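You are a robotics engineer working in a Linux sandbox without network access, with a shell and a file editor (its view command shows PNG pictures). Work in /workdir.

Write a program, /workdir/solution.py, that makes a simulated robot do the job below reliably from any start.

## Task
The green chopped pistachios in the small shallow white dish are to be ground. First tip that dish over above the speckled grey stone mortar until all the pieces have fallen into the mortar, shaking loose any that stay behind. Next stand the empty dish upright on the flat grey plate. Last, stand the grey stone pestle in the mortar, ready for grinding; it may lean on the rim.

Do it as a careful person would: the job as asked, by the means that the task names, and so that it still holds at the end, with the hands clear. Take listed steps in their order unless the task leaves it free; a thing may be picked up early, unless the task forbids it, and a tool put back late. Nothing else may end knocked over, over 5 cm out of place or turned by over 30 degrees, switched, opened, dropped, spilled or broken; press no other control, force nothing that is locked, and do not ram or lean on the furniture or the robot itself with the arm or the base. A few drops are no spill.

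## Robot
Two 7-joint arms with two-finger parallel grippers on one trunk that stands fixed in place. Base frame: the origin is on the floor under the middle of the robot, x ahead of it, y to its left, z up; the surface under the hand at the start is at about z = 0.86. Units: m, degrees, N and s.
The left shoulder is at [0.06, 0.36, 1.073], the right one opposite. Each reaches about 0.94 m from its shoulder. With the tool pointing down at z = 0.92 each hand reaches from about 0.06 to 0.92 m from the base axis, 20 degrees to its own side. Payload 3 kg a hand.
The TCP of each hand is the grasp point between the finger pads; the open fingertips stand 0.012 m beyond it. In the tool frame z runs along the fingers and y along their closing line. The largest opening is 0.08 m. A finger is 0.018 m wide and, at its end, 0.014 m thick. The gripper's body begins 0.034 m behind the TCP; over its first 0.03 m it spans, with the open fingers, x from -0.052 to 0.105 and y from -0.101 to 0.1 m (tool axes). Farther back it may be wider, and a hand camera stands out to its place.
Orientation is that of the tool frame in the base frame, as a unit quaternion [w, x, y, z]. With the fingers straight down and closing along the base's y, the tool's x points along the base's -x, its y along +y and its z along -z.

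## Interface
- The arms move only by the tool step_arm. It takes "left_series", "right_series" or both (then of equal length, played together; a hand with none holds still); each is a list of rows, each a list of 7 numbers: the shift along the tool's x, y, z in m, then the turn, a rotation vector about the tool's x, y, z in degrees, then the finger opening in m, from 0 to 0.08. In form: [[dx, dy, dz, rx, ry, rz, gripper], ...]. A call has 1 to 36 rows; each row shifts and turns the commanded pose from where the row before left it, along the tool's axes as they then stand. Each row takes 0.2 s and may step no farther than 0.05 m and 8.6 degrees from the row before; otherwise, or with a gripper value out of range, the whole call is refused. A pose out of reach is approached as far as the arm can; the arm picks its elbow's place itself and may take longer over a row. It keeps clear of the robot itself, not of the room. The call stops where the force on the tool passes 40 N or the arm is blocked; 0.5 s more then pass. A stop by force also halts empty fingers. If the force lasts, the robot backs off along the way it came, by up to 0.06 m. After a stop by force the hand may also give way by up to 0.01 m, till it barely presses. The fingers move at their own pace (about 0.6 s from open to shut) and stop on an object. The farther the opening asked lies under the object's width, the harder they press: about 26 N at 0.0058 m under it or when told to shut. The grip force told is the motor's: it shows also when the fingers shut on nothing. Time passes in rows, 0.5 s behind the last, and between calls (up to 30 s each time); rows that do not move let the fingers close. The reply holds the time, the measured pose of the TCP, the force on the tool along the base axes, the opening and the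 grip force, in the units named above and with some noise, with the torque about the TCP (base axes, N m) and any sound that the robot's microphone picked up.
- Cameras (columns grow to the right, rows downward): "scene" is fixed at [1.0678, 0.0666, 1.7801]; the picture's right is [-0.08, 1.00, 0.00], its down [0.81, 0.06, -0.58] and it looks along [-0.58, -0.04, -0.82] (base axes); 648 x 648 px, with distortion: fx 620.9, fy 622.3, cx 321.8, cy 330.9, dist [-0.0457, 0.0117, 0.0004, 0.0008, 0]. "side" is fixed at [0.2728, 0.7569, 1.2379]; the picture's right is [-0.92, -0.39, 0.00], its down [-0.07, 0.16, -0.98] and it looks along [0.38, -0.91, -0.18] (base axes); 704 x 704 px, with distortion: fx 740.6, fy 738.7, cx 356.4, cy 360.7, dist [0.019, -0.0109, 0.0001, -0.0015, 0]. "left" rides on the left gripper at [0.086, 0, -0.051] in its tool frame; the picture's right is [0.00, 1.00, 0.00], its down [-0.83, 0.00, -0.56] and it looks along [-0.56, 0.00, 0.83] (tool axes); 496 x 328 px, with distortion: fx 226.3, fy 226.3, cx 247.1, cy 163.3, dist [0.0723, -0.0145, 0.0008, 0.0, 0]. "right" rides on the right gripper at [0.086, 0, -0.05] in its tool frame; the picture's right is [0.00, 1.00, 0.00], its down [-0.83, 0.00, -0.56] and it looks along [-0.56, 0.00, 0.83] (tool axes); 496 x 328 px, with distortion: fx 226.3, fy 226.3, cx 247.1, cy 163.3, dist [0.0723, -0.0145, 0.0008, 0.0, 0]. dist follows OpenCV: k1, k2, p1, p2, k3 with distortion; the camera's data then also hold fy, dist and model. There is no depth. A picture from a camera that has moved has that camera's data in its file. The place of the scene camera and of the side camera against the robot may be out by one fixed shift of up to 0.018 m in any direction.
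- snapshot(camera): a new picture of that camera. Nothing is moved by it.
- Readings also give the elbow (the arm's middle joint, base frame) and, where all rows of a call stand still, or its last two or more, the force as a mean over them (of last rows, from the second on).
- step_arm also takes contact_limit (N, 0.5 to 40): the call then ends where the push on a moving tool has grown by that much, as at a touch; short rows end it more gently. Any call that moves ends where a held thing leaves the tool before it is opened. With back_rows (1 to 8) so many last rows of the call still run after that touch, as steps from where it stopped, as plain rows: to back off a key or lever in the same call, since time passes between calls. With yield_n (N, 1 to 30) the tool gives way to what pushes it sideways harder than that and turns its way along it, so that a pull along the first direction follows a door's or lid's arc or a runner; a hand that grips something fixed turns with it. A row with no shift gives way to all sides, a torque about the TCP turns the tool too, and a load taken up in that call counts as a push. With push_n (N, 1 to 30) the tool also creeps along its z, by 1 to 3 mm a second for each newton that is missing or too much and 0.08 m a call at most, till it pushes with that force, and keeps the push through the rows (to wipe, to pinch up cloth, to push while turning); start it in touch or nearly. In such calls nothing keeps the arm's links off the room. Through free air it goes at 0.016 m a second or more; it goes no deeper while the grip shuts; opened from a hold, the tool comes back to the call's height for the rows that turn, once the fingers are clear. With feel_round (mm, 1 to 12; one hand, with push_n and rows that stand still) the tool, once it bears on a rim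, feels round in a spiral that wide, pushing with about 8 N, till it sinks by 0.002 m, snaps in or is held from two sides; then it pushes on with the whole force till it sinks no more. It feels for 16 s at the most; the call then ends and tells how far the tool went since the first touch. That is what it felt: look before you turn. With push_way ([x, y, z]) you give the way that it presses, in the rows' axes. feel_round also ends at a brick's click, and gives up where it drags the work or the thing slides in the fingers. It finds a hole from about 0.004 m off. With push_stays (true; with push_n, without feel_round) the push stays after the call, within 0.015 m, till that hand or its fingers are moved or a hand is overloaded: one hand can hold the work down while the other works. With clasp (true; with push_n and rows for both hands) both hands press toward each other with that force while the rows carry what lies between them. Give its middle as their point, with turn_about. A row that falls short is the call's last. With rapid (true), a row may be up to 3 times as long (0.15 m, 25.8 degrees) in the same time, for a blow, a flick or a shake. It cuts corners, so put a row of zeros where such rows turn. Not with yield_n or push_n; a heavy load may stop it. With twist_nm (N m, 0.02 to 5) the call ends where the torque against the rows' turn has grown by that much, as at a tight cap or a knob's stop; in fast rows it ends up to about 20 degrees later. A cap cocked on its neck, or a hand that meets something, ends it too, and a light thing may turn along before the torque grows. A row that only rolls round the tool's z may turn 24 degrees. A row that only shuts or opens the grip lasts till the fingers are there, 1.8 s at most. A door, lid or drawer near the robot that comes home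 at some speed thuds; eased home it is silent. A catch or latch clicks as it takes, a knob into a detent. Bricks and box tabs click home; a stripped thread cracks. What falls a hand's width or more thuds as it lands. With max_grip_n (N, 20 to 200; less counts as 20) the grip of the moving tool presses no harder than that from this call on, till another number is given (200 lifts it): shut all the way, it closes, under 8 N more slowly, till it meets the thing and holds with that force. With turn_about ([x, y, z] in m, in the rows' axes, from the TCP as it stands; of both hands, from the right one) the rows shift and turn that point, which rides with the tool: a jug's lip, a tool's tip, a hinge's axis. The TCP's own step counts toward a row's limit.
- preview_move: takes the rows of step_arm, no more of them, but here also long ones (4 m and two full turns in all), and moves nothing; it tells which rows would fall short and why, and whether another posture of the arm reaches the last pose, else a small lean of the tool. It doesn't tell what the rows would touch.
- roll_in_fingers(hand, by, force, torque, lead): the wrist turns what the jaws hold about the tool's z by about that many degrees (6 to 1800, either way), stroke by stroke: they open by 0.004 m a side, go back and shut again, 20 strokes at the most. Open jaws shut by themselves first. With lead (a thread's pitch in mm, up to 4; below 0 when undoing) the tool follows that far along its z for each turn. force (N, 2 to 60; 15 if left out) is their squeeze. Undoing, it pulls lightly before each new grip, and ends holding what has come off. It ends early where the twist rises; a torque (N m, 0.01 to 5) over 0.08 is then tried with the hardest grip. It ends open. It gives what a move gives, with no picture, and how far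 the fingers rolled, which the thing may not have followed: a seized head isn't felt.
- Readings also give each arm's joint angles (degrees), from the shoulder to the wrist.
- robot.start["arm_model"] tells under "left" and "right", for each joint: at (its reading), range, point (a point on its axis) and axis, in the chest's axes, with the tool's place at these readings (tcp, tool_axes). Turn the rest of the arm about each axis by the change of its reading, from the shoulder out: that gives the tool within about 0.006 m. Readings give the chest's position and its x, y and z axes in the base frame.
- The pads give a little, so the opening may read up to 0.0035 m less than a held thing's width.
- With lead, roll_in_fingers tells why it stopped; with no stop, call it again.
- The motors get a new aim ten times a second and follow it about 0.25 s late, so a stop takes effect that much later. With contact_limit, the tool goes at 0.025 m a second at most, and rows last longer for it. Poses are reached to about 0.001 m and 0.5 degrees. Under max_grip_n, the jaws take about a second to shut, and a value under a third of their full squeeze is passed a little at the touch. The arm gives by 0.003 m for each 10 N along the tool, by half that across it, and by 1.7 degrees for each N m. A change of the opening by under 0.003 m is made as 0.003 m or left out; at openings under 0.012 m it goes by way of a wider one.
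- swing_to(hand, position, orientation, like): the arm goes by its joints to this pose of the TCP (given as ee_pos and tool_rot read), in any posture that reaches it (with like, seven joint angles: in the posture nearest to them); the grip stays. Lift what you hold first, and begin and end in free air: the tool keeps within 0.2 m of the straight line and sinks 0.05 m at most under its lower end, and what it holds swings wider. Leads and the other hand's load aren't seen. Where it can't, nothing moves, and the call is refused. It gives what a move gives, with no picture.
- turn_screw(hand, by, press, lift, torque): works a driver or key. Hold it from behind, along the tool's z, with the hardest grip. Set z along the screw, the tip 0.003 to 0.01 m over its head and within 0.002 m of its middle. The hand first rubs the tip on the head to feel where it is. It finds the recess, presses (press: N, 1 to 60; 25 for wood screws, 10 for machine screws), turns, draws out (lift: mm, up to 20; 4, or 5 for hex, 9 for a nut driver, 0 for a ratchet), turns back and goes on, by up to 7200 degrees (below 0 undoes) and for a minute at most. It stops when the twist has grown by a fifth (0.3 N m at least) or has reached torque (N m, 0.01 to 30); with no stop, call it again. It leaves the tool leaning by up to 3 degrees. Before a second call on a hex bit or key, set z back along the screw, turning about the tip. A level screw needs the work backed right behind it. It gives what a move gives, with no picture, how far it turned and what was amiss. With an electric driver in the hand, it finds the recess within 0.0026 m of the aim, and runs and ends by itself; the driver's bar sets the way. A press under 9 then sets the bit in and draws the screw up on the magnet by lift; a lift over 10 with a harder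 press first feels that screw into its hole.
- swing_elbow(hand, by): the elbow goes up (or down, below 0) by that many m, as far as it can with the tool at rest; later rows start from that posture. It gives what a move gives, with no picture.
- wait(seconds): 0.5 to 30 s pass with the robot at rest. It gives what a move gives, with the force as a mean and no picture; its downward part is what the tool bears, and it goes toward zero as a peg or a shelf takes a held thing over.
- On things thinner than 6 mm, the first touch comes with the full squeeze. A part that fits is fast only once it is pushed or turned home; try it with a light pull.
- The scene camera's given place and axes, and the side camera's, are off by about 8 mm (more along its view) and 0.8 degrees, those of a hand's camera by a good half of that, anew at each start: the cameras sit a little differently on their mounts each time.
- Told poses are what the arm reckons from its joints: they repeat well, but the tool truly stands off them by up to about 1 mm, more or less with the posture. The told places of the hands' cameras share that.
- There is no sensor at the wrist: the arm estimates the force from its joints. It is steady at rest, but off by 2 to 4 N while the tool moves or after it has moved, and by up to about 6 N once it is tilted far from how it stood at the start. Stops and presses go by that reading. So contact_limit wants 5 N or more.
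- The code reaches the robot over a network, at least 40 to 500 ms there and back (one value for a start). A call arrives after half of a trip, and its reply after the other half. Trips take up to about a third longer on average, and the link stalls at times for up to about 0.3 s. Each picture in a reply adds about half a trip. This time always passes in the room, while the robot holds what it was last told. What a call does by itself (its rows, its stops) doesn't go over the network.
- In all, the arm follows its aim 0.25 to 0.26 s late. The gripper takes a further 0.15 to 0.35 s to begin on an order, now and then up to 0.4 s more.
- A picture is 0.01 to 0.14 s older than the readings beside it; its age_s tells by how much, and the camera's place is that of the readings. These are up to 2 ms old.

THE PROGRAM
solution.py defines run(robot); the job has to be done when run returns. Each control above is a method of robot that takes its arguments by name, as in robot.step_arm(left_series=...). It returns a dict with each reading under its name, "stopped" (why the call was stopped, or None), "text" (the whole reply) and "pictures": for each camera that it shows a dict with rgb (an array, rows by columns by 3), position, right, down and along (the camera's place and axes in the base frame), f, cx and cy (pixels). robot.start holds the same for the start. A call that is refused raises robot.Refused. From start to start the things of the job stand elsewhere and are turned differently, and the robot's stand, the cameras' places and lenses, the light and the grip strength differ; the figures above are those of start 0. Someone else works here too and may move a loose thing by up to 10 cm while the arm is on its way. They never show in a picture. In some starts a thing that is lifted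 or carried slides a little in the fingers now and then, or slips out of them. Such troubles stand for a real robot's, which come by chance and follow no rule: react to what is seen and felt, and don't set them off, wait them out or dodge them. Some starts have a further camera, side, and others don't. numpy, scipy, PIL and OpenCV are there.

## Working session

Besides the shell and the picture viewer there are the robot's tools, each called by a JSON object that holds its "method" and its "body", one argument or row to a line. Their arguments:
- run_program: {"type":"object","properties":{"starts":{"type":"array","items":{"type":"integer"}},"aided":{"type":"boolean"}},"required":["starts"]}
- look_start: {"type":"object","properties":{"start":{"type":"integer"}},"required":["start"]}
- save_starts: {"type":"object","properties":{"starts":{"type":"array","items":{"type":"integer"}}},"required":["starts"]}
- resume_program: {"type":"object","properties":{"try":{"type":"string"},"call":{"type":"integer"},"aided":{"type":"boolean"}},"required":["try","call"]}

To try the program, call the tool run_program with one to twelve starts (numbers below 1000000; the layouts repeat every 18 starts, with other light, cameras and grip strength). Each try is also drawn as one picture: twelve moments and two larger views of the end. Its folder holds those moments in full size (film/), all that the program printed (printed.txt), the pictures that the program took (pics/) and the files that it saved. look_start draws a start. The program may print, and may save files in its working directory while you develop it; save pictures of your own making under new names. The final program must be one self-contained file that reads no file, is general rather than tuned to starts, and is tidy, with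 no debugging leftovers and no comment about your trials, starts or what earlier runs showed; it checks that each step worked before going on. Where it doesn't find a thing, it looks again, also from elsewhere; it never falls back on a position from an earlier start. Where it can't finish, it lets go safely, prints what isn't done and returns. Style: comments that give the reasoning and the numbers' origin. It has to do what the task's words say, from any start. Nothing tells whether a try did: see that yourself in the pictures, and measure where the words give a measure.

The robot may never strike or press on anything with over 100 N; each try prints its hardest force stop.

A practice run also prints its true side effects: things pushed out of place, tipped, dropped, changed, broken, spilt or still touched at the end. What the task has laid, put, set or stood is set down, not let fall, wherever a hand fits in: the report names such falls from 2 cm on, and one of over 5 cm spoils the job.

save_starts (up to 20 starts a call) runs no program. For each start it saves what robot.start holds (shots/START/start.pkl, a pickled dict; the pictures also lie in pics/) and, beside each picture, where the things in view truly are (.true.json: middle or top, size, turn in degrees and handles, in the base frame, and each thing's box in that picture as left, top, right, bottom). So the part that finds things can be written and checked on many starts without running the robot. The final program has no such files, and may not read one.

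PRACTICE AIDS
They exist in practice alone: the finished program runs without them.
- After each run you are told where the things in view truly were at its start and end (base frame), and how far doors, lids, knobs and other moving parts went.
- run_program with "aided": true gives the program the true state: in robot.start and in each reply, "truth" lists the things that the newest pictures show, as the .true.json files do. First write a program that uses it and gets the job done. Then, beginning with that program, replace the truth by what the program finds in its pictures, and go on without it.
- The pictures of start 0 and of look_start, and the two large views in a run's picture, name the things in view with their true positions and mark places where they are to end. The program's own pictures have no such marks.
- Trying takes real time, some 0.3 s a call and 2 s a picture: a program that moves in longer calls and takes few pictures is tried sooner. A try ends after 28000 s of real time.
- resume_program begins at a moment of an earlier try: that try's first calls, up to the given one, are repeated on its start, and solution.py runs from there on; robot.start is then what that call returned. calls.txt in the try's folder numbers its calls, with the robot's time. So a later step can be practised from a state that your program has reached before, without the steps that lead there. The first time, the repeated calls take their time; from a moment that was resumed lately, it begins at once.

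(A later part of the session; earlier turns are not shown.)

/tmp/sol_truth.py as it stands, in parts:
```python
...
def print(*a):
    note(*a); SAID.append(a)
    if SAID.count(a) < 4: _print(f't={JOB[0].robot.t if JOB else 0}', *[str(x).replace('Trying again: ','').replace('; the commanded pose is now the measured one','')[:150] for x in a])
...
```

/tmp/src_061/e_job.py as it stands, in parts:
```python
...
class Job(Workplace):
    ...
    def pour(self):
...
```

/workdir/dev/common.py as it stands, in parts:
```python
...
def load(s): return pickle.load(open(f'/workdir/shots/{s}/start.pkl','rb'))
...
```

{"method": "run_program", "body": {
  "starts": [203,204,205,206]
}}

```text
start 203: the program ran to its end; ended at 101 s after 66 calls; force stops 0; side effects: none; picture: runs/062_start203/film.png
truly, at the start (base frame, m): dish of chopped pistachios middle [0.818, 0.208, 0.875], turned 172.0 degrees; mortar middle [0.606, 0.013, 0.905], turned -178.0 degrees; side plate middle [0.544, -0.257, 0.87], turned -168.0 degrees; pestle middle [0.749, 0.064, 0.879], turned -74.0 degrees; mortar top [0.606, 0.013, 0.884], turned -178.0 degrees
truly, at the end (base frame, m): dish of chopped pistachios middle [0.544, -0.257, 0.881], turned 140.0 degrees; mortar middle [0.606, 0.013, 0.905], turned -178.0 degrees; side plate middle [0.544, -0.257, 0.87], turned -168.0 degrees; pestle middle [0.616, -0.026, 0.954], turned 105.0 degrees; mortar top [0.606, 0.013, 0.884], turned -178.0 degrees
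truly, parts that move: kitchen scale tare button slides from 0 (shut) to 2 (open) mm: -0 at the start, -0 to -0 on the way, -0 at the end; utensil drawer slides from 0 (shut) to 340 (open) mm: 0 at the start, 0 to 0 on the way, 0 at the end
The job is done.

start 204: the program ran to its end; ended at 161 s after 93 calls; force stops 0; side effects: none; picture: runs/062_start204/film.png
truly, at the start (base frame, m): dish of chopped pistachios middle [0.819, 0.074, 0.875], turned -20.0 degrees; mortar middle [0.638, 0.018, 0.905], turned 175.0 degrees; side plate middle [0.605, -0.3, 0.87], turned -173.0 degrees; pestle middle [0.876, 0.247, 0.879], turned -159.0 degrees; mortar top [0.638, 0.018, 0.884], turned 175.0 degrees
truly, at the end (base frame, m): dish of chopped pistachios middle [0.605, -0.3, 0.881], turned 139.0 degrees; mortar middle [0.638, 0.018, 0.905], turned 175.0 degrees; side plate middle [0.605, -0.3, 0.87], turned -173.0 degrees; pestle middle [0.657, 0.048, 0.956], turned -119.0 degrees; mortar top [0.638, 0.018, 0.884], turned 175.0 degrees
truly, parts that move: utensil drawer slides from 0 (shut) to 340 (open) mm: 0 at the start, 0 to 0 on the way, 0 at the end
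Trying again: the pestle is no longer where it was.
The job is done.

start 205: the program ran to its end; ended at 135 s after 83 calls; force stops 0; side effects: none; picture: runs/062_start205/film.png
truly, at the start (base frame, m): dish of chopped pistachios middle [0.764, 0.158, 0.875], turned 7.0 degrees; mortar middle [0.6, 0.083, 0.905], turned 178.0 degrees; side plate middle [0.593, -0.269, 0.87], turned 72.0 degrees; pestle middle [0.859, 0.324, 0.879], turned 24.0 degrees; mortar top [0.6, 0.083, 0.884], turned 178.0 degrees
truly, at the end (base frame, m): dish of chopped pistachios middle [0.59, -0.267, 0.881], turned 5.0 degrees; mortar middle [0.6, 0.083, 0.905], turned 178.0 degrees; side plate middle [0.593, -0.269, 0.87], turned 72.0 degrees; pestle middle [0.635, 0.102, 0.954], turned -150.0 degrees; mortar top [0.6, 0.083, 0.884], turned 178.0 degrees
truly, parts that move: kitchen scale tare button slides from 0 (shut) to 2 (open) mm: -0 at the start, -0 to -0 on the way, -0 at the end; utensil drawer slides from 0 (shut) to 340 (open) mm: 0 at the start, 0 to 0 on the way, 0 at the end
The job is done.

start 206: the program ran to its end; ended at 88 s after 66 calls; force stops 0; side effects: none; picture: runs/062_start206/film.png
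truly, at the start (base frame, m): dish of chopped pistachios middle [0.727, 0.062, 0.875], turned 16.0 degrees; mortar middle [0.565, -0.019, 0.905], turned 82.0 degrees; side plate middle [0.558, -0.267, 0.87], turned -122.0 degrees; pestle middle [0.583, 0.19, 0.879], turned -17.0 degrees; mortar top [0.565, -0.019, 0.884], turned 82.0 degrees
truly, at the end (base frame, m): dish of chopped pistachios middle [0.555, -0.265, 0.881], turned -8.0 degrees; mortar middle [0.565, -0.019, 0.905], turned 82.0 degrees; side plate middle [0.558, -0.267, 0.87], turned -122.0 degrees; pestle middle [0.53, -0.01, 0.957], turned -15.0 degrees; mortar top [0.565, -0.019, 0.884], turned 82.0 degrees
truly, parts that move: utensil drawer slides from 0 (shut) to 340 (open) mm: 0 at the start, 0 to 0 on the way, 0 at the end; kitchen scale tare button slides from 0 (shut) to 2 (open) mm: -0 at the start, -0 to -0 on the way, -0 at the end
The job is done.
```

{"method": "run_program", "body": {
  "starts": [207,208,209,210]
}}

```text
start 207: the program ran to its end; ended at 168 s after 110 calls; force stops 0; side effects: none; picture: runs/063_start207/film.png
truly, at the start (base frame, m): dish of chopped pistachios middle [0.818, 0.084, 0.875], turned 0.0 degrees; mortar middle [0.536, 0.036, 0.905], turned 77.0 degrees; side plate middle [0.575, -0.351, 0.87], turned 24.0 degrees; pestle middle [0.551, 0.351, 0.879], turned 52.0 degrees; mortar top [0.536, 0.036, 0.884], turned 77.0 degrees
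truly, at the end (base frame, m): dish of chopped pistachios middle [0.574, -0.347, 0.881], turned 171.0 degrees; mortar middle [0.536, 0.036, 0.905], turned 77.0 degrees; side plate middle [0.575, -0.351, 0.87], turned 24.0 degrees; pestle middle [0.505, 0.054, 0.955], turned -33.0 degrees; mortar top [0.536, 0.036, 0.884], turned 77.0 degrees
truly, parts that move: utensil drawer slides from 0 (shut) to 340 (open) mm: 0 at the start, 0 to 0 on the way, 0 at the end; kitchen scale tare button slides from 0 (shut) to 2 (open) mm: -0 at the start, -0 to -0 on the way, -0 at the end; linen drawer slides from 0 (shut) to 340 (open) mm: 0 at the start, 0 to 0 on the way, 0 at the end
Trying again: the pestle is no longer where it was.
The job is done.

start 208: the program ran to its end; ended at 136 s after 98 calls; force stops 0; side effects: none; picture: runs/063_start208/film.png
truly, at the start (base frame, m): dish of chopped pistachios middle [0.922, 0.275, 0.875], turned -134.0 degrees; mortar middle [0.543, -0.009, 0.905], turned 126.0 degrees; side plate middle [0.572, -0.285, 0.87], turned -156.0 degrees; pestle middle [0.694, 0.042, 0.879], turned 91.0 degrees; mortar top [0.543, -0.009, 0.884], turned 126.0 degrees
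truly, at the end (base frame, m): dish of chopped pistachios middle [0.568, -0.28, 0.881], turned -146.0 degrees; mortar middle [0.543, -0.009, 0.905], turned 126.0 degrees; side plate middle [0.572, -0.285, 0.87], turned -156.0 degrees; pestle middle [0.542, -0.044, 0.955], turned 90.0 degrees; mortar top [0.543, -0.009, 0.884], turned 126.0 degrees
truly, parts that move: kitchen scale tare button slides from 0 (shut) to 2 (open) mm: -0 at the start, -0 to -0 on the way, -0 at the end; utensil drawer slides from 0 (shut) to 340 (open) mm: 0 at the start, 0 to 0 on the way, 0 at the end
The job is done.

start 209: the program ran to its end; ended at 193 s after 126 calls; force stops 0; side effects: none; picture: runs/063_start209/film.png
truly, at the start (base frame, m): dish of chopped pistachios middle [0.861, 0.221, 0.875], turned -135.0 degrees; mortar middle [0.686, 0.021, 0.905], turned 170.0 degrees; side plate middle [0.611, -0.3, 0.87], turned 88.0 degrees; pestle middle [0.692, 0.172, 0.879], turned 168.0 degrees; mortar top [0.686, 0.021, 0.884], turned 170.0 degrees
truly, at the end (base frame, m): dish of chopped pistachios middle [0.613, -0.298, 0.881], turned 62.0 degrees; mortar middle [0.686, 0.021, 0.905], turned 170.0 degrees; side plate middle [0.611, -0.3, 0.87], turned 88.0 degrees; pestle middle [0.723, 0.027, 0.956], turned -171.0 degrees; mortar top [0.686, 0.021, 0.884], turned 170.0 degrees
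truly, parts that move: kitchen scale tare button slides from 0 (shut) to 2 (open) mm: -0 at the start, -0 to -0 on the way, -0 at the end; utensil drawer slides from 0 (shut) to 340 (open) mm: 0 at the start, 0 to 0 on the way, 0 at the end
Trying again: the pestle is no longer where it was.
The job is done.

start 210: the program ran to its end; ended at 220 s after 117 calls; force stops 0; side effects: none; picture: runs/063_start210/film.png
truly, at the start (base frame, m): dish of chopped pistachios middle [0.923, 0.226, 0.875], turned 108.0 degrees; mortar middle [0.762, 0.055, 0.905], turned -61.0 degrees; side plate middle [0.598, -0.368, 0.87], turned 101.0 degrees; pestle middle [0.717, 0.338, 0.879], turned -13.0 degrees; mortar top [0.762, 0.055, 0.884], turned -61.0 degrees
truly, at the end (base frame, m): dish of chopped pistachios middle [0.599, -0.363, 0.881], turned 4.0 degrees; mortar middle [0.762, 0.055, 0.905], turned -61.0 degrees; side plate middle [0.598, -0.368, 0.87], turned 101.0 degrees; pestle middle [0.727, 0.037, 0.954], turned 28.0 degrees; mortar top [0.762, 0.055, 0.884], turned -61.0 degrees
truly, parts that move: kitchen scale tare button slides from 0 (shut) to 2 (open) mm: -0 at the start, -0 to -0 on the way, -0 at the end; utensil drawer slides from 0 (shut) to 340 (open) mm: 0 at the start, 0 to 0 on the way, 0 at the end; linen drawer slides from 0 (shut) to 340 (open) mm: 0 at the start, 0 to 0 on the way, 0 at the end
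Trying again: the left arm stopped: stopped in row 25 (left hand): the held thing left the tool; the commanded pose is now the measured one.
The job is done.
```

```bash
cd /workdir; cat > dev/ends.py <<'EOF'
"""Contact sheets of how tries ended: the hand camera's look into the dish on the plate, and the last film frame."""
import sys, glob, json, re
import numpy as np, cv2
rows, frames = [], []
for run in sys.argv[1:]:
    last = sorted(glob.glob(run + '/film/*.png'))[-1]
    f = cv2.imread(last); cv2.putText(f, run[-8:], (8, 24), 0, 0.8, (0, 0, 255), 2); frames.append(cv2.resize(f, (640, 640)))
    print(run, f.shape, open(run + '/printed.txt').read()[-80:].strip().splitlines()[-1])
while len(frames) % 3: frames.append(frames[0] * 0)
for k in range(0, len(frames), 6):
    part = frames[k:k + 6]
    cv2.imwrite(f'pics/ends_{k // 6}.png', np.vstack([np.hstack(part[i:i + 3]) for i in range(0, len(part), 3)]))
EOF
python3 dev/ends.py runs/061_start* runs/062_start* runs/063_start*; cat runs/061_start200/pics/119_right.json; ls runs/063_start210/pics | grep png | tr '\n' ' '
```

```text
runs/061_start200 (400, 640, 3) The job is done.
runs/061_start201 (400, 640, 3) The job is done.
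runs/061_start202 (400, 640, 3) The job is done.
runs/062_start203 (400, 640, 3) The job is done.
runs/062_start204 (400, 640, 3) The job is done.
runs/062_start205 (400, 640, 3) The job is done.
runs/062_start206 (400, 640, 3) The job is done.
runs/063_start207 (400, 640, 3) The job is done.
runs/063_start208 (400, 640, 3) The job is done.
runs/063_start209 (400, 640, 3) The job is done.
runs/063_start210 (400, 640, 3) The job is done.
{"position": [0.4759, -0.166, 1.3211], "right": [0.0033, 1.0, -0.0024], "down": [0.8289, -0.0013, 0.5594], "along": [0.5594, -0.0039, -0.8289], "f": 226.3, "cx": 247.1, "cy": 163.3, "fy": 226.3, "dist": [0.0723, -0.0145, 0.0008, 0.0, 0], "model": "radial", "age_s": 0.045}000_left.png 000_right.png 000_scene.png 000_side.png 008_left.png 010_left.png 021_left.png 022_right.png 028_left.png 030_left.png 036_left.png 040_left.png 044_left.png 049_left.png 057_left.png 058_left.png 059_right.png 066_left.png 068_left.png 079_left.png 080_right.png 086_left.png 088_left.png 097_left.png 098_right.png 103_left.png 106_left.png 112_left.png 117_left.png 120_left.png 127_left.png 128_right.png 133_left.png 134_right.png 135_left.png 136_right.png 137_left.png 138_right.png 141_left.png 143_left.png 144_right.png 
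```

View /workdir/pics/ends_0.png

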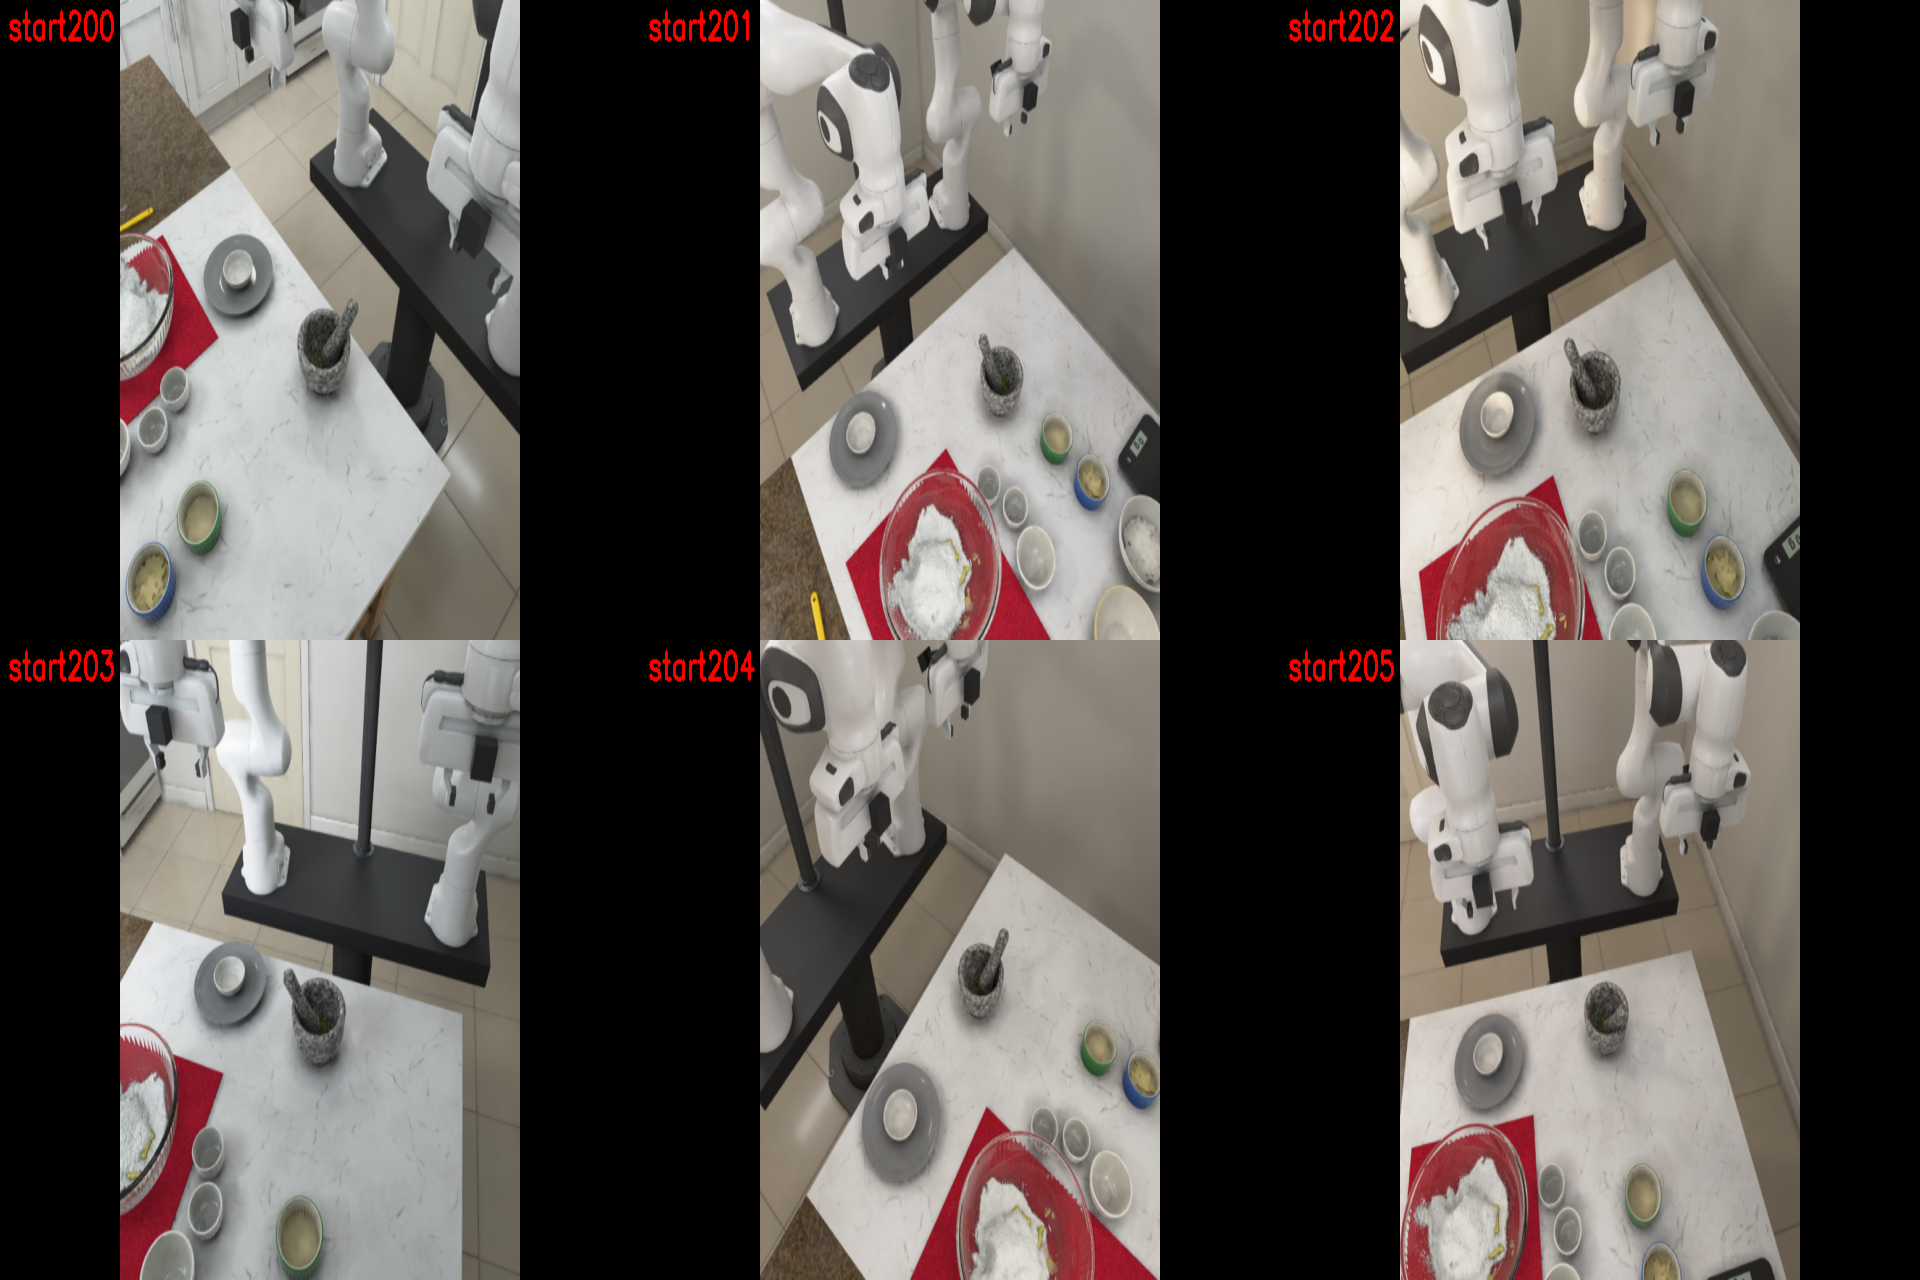

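View /workdir/pics/ends_1.png

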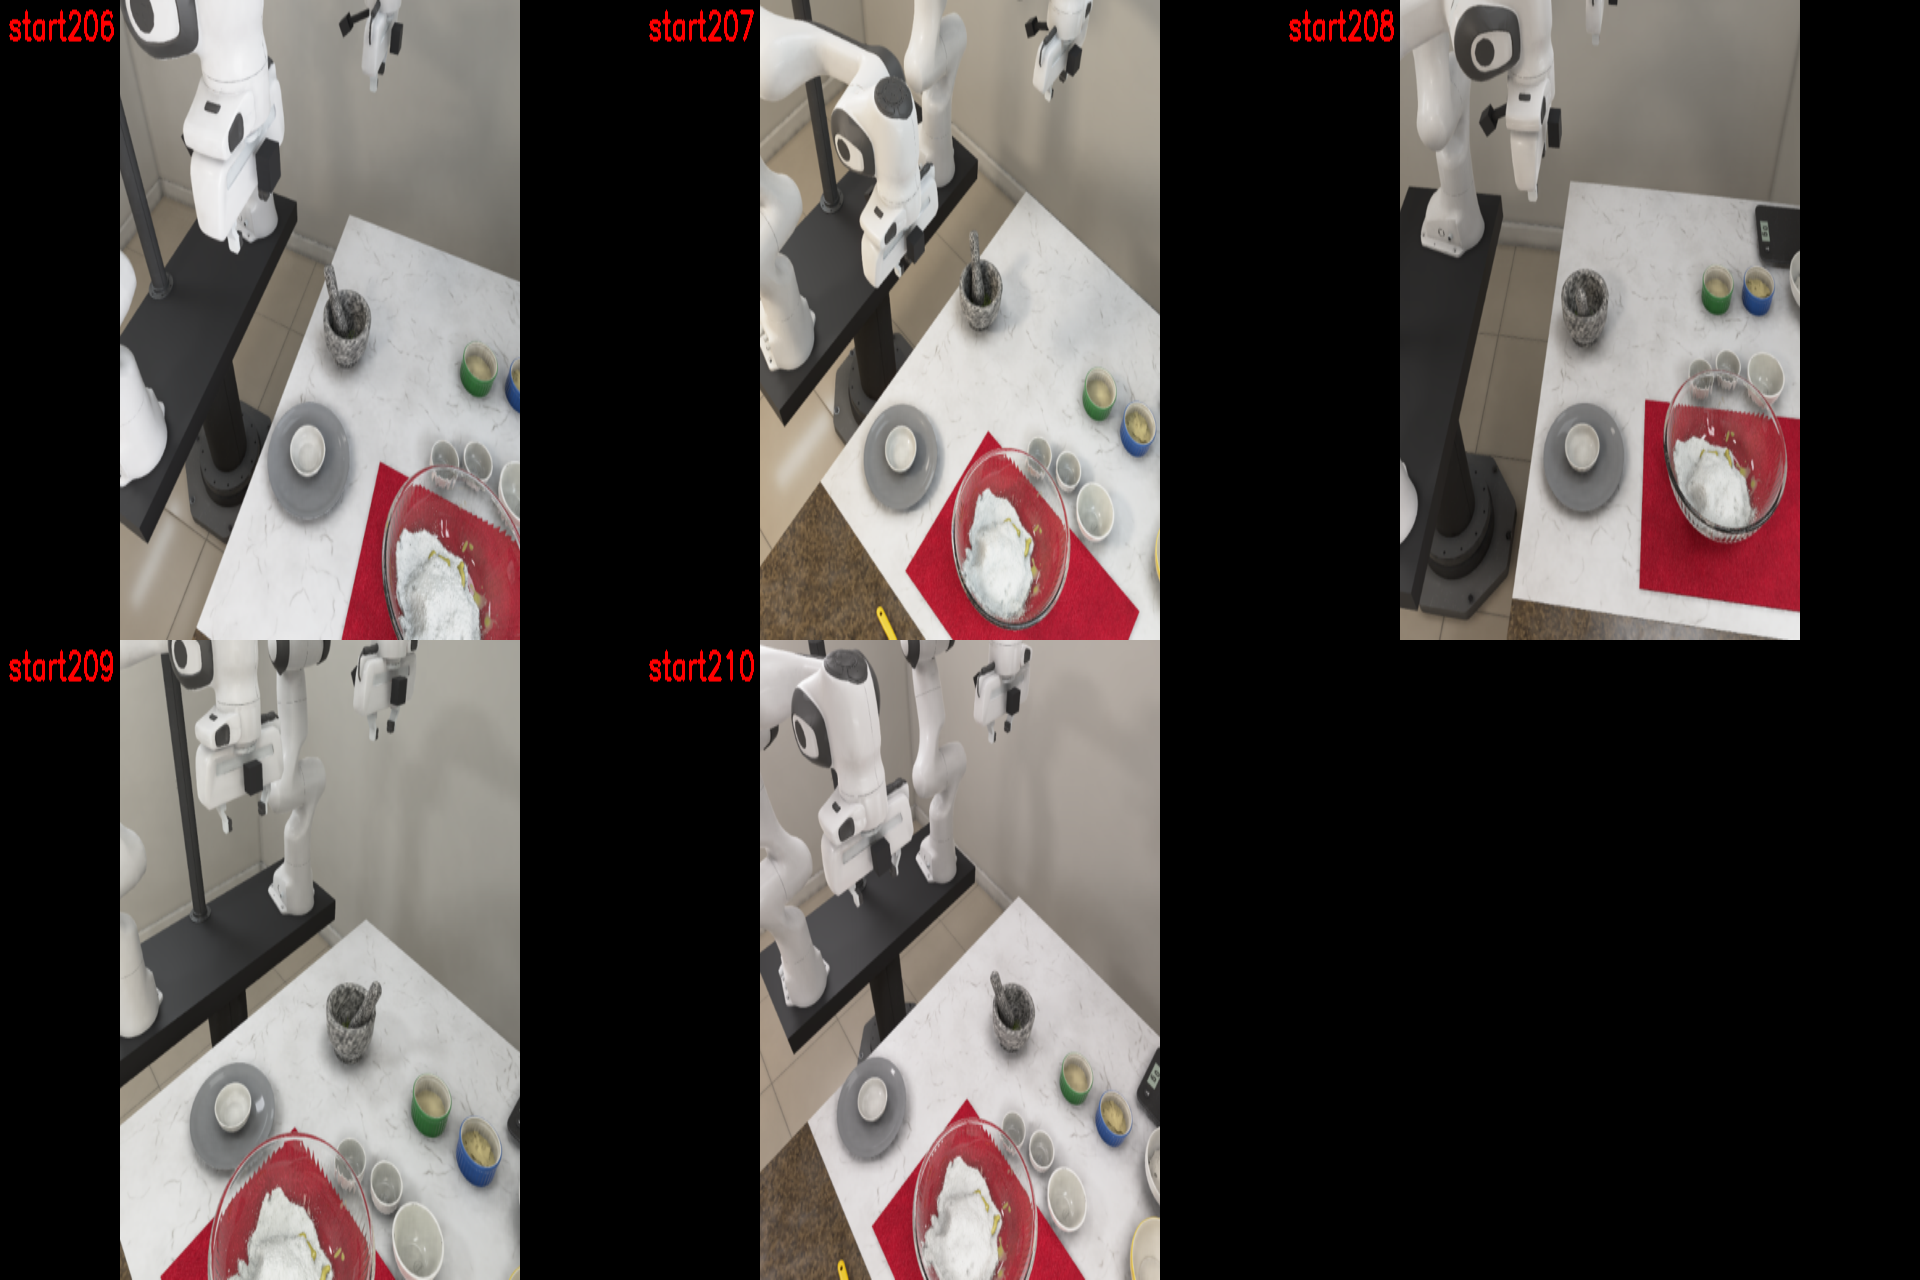

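```bash
cd /workdir; cat > dev/close.py <<'EOF'
"""Closest hand-camera views of the dish on the plate, and of the table round the mortar after the pour.
usage: close.py run:dishx,dishy:mortarx,mortary ..."""
import sys, glob, json
import numpy as np, cv2
def crops(run, target, half, first, after=0.25):
    best = None
    files = sorted(f for f in glob.glob(run + '/pics/*.json') if 'left' in f or 'right' in f)
    for f in files[first:]:
        d = json.load(open(f)); v = np.array(target) - d['position']
        z = v @ d['along']
        if z <= 0.05: continue
        u, w = d['cx'] + d['f'] * (v @ d['right']) / z, d['cy'] + d['f'] * (v @ d['down']) / z
        r = d['f'] * half / z
        if not (40 < u < 456 and 30 < w < 230): continue
        yield np.linalg.norm(v), f, u, w, r, -v[2] / np.linalg.norm(v)
def cut(f, u, w, r, size):
    im = cv2.imread(f[:-4] + 'png'); s = size / (2 * r)
    out = cv2.warpAffine(im, np.array([[s, 0, size / 2 - s * u], [0, s, size / 2 - s * w]]), (size, size), flags=cv2.INTER_CUBIC)
    cv2.putText(out, f.split('/')[1][-3:] + ' ' + f.split('/')[-1][:5], (4, 16), 0, 0.55, (0, 0, 255), 2)
    return out
dishes, mortars = [], []
for arg in sys.argv[1:]:
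    run, dish, mortar = arg.split(':'); run = glob.glob(f'runs/*_start{run}')[-1]
    c = [c for c in crops(run, [*map(float, dish.split(',')), 0.885], 0.055, 4) if c[0] > 0.2]
    c = min(c, key=lambda c: c[0]); dishes.append(cut(*c[1:5], 300))
    c = [c for c in crops(run, [*map(float, mortar.split(',')), 0.88], 0.16, 4) if c[0] > 0.2]
    mortars.append(cut(*c[-1][1:5], 450))
for name, ims, n in (('a', dishes, 6), ('b', mortars, 4)):
    while len(ims) % n: ims.append(ims[0] * 0)
    cv2.imwrite(f'pics/{name}.png', np.vstack([np.hstack(ims[i:i + n]) for i in range(0, len(ims), n)]))
EOF
python3 dev/close.py 200:.652,-.223:.602,.093 201:.549,-.386:.74,.001 202:.566,-.241:.666,-.002 203:.544,-.257:.606,.013 204:.605,-.3:.638,.018 205:.59,-.267:.6,.083 206:.555,-.265:.565,-.019 207:.574,-.347:.536,.036 208:.568,-.28:.543,-.009 209:.613,-.298:.686,.021 210:.599,-.363:.762,.055
```

```text
(no output)
```

View /workdir/pics/a.png

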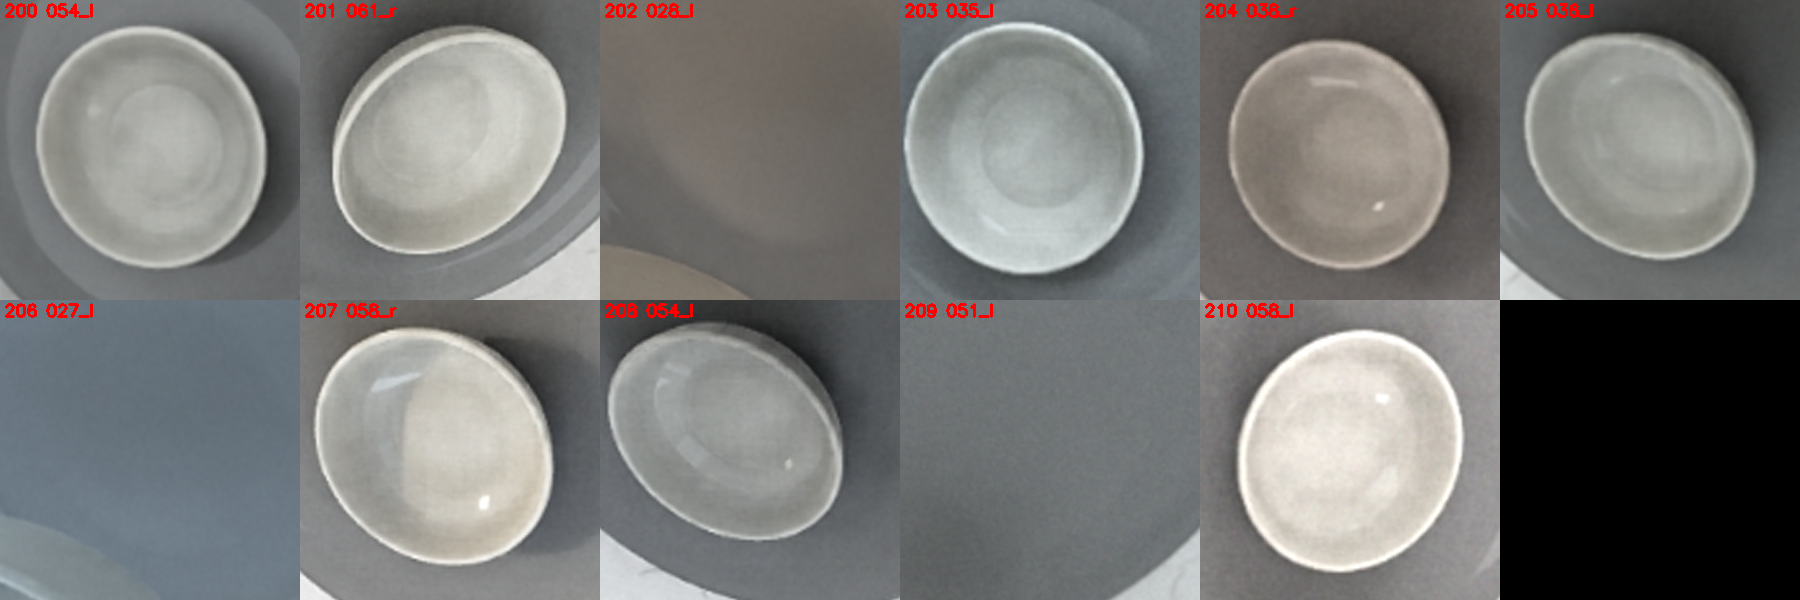

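View /workdir/pics/b.png

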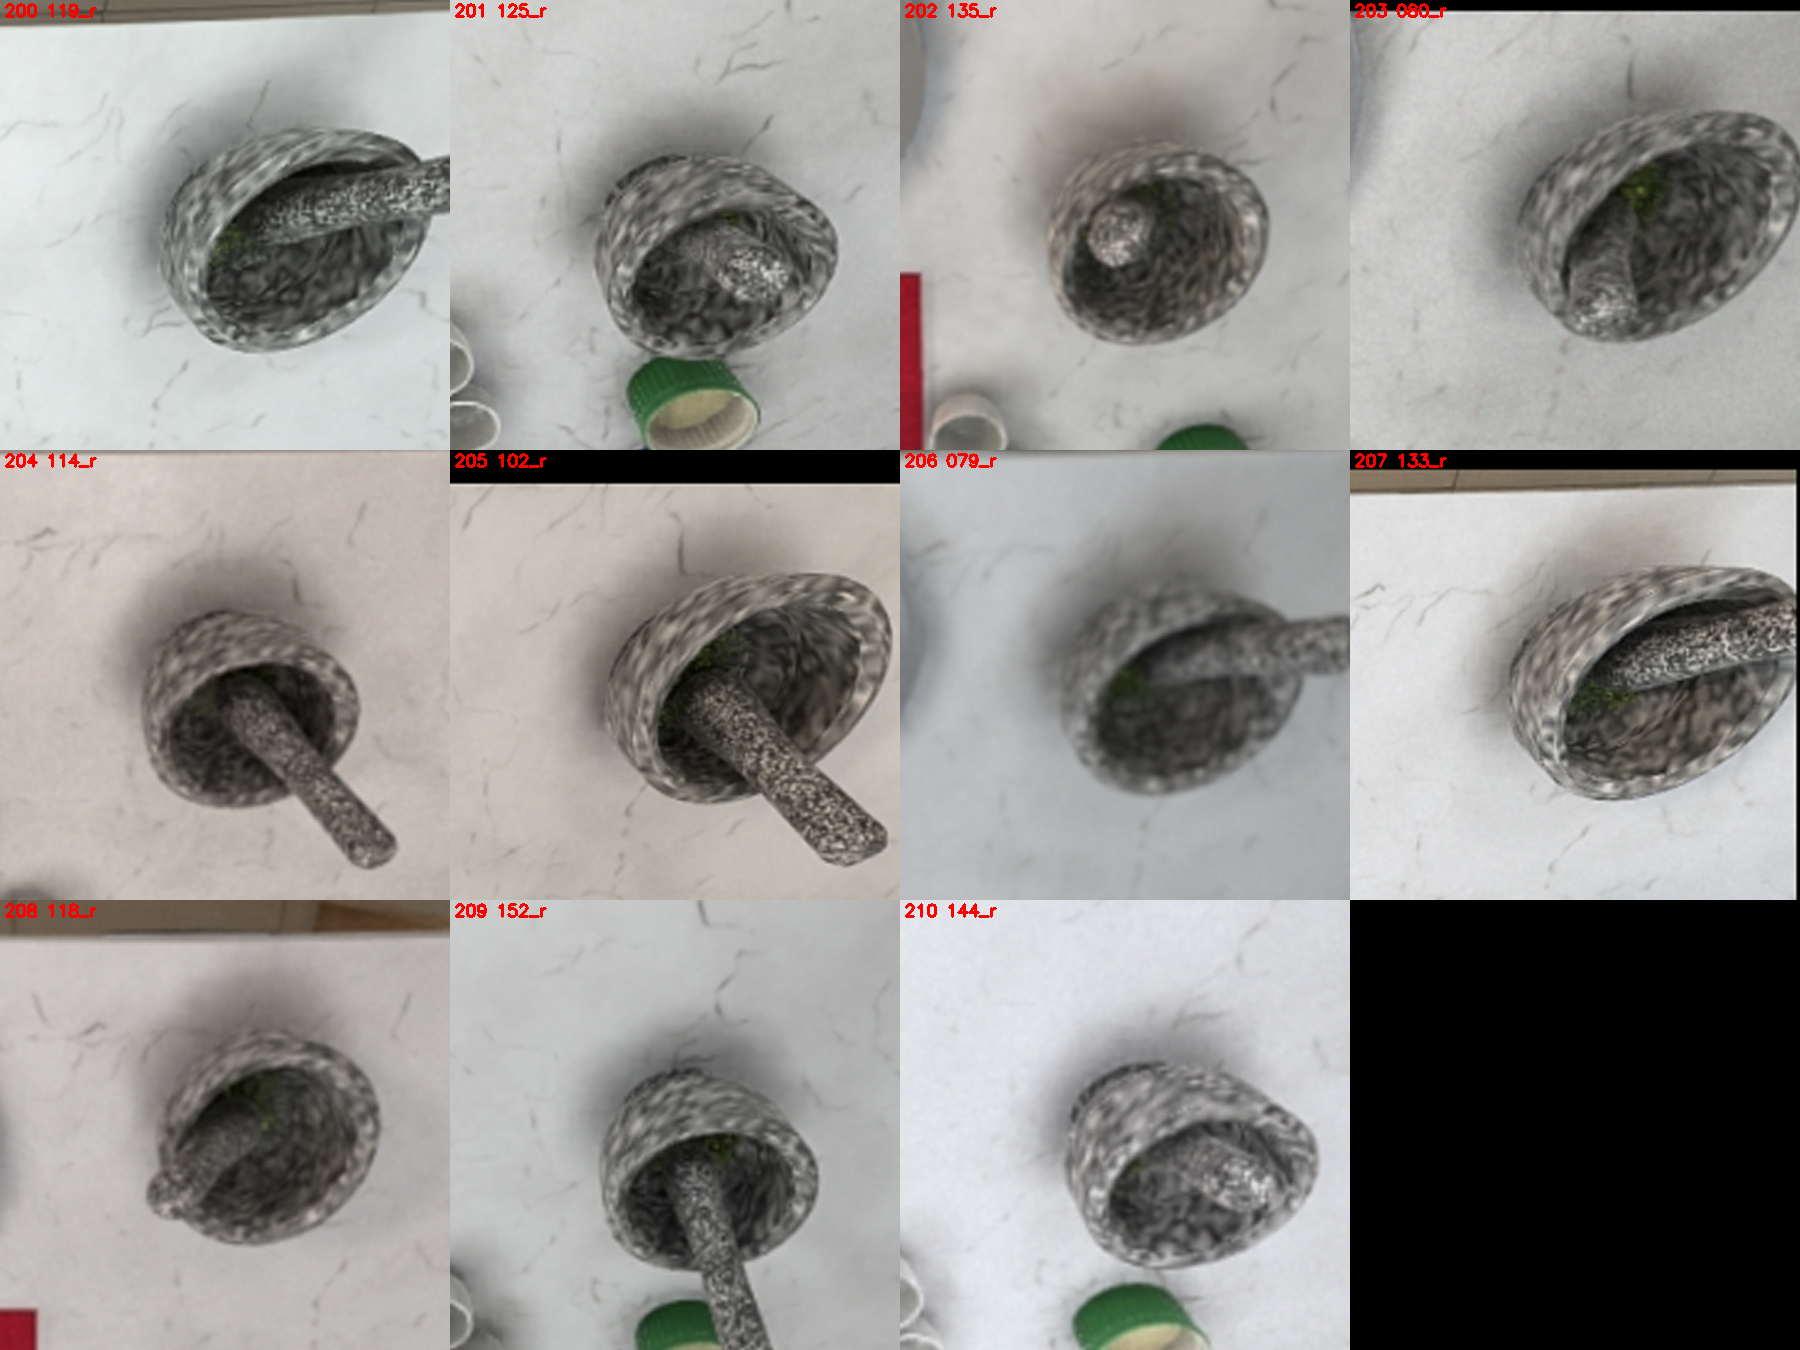

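View /workdir/runs/063_start210/film.png

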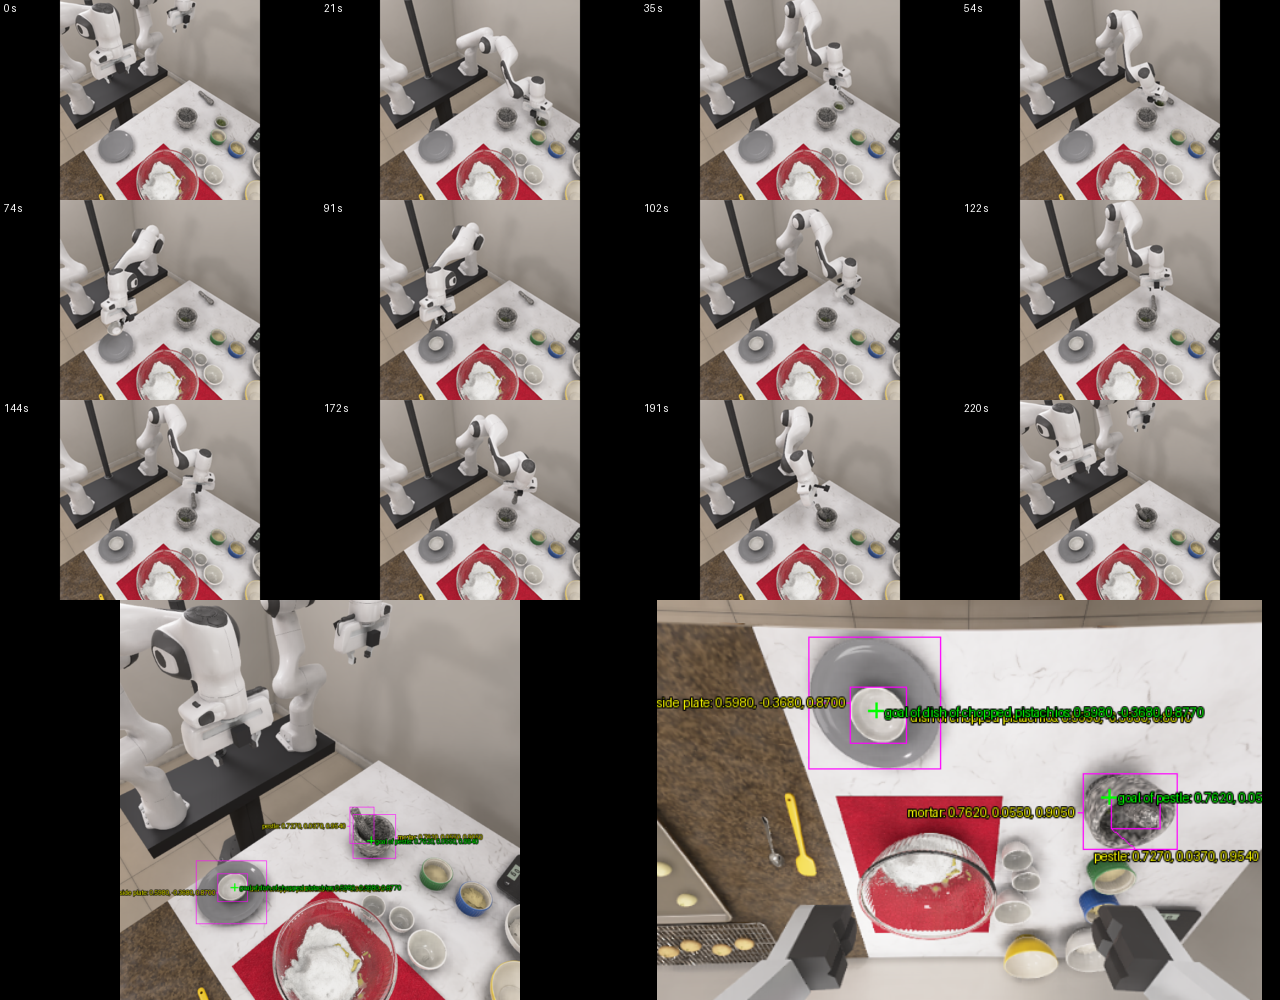

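```bash
cd /workdir; python3 - <<'EOF'
s=open('dev/close.py').read()
s=s.replace("c = min(c, key=lambda c: c[0]); dishes","c = min((k for k in c if cut(*k[1:5], 60)[20:40, 20:40].mean() > 1.25 * cut(*k[1:5], 60)[50:, 50:].mean() and k[0] < 0.6), key=lambda c: c[0]); dishes")
open('dev/close.py','w').write(s)
EOF
python3 dev/close.py 202:.566,-.241:.666,-.002 206:.555,-.265:.565,-.019 209:.613,-.298:.686,.021; cp pics/a.png pics/c.png
python3 - <<'EOF'
import cv2, numpy as np
ims=[cv2.imread(f'/workdir/runs/063_start210/pics/{n}_left.png') for n in ('079','086','088','097','103','106')]
cv2.imwrite('/workdir/pics/d.png', np.vstack([np.hstack(ims[:3]),np.hstack(ims[3:])]))
EOF
sed -n 60,95p runs/063_start210/calls.txt | tr '\n' ';'
```

```text
60 119.7 s step_arm;61 120.1 s snapshot;62 120.8 s snapshot;63 122.1 s preview_move;64 122.5 s preview_move;65 123.9 s step_arm;66 125.3 s step_arm;67 125.7 s snapshot;68 128.2 s step_arm;69 128.7 s snapshot;70 130.3 s step_arm;71 132.8 s step_arm;72 135.9 s step_arm;73 142.4 s step_arm;74 143.6 s step_arm;75 144.0 s snapshot;76 144.8 s snapshot;77 146.5 s preview_move;78 147.0 s preview_move;79 148.6 s step_arm;80 150.2 s step_arm;81 150.7 s snapshot;82 153.1 s step_arm;83 153.6 s snapshot;84 155.4 s step_arm;85 157.9 s step_arm;86 161.4 s step_arm;87 169.2 s step_arm;88 169.6 s snapshot;89 171.6 s step_arm;90 172.1 s preview_move;91 176.4 s step_arm;92 176.9 s snapshot;93 181.0 s step_arm;94 181.4 s snapshot;95 185.2 s step_arm;
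```

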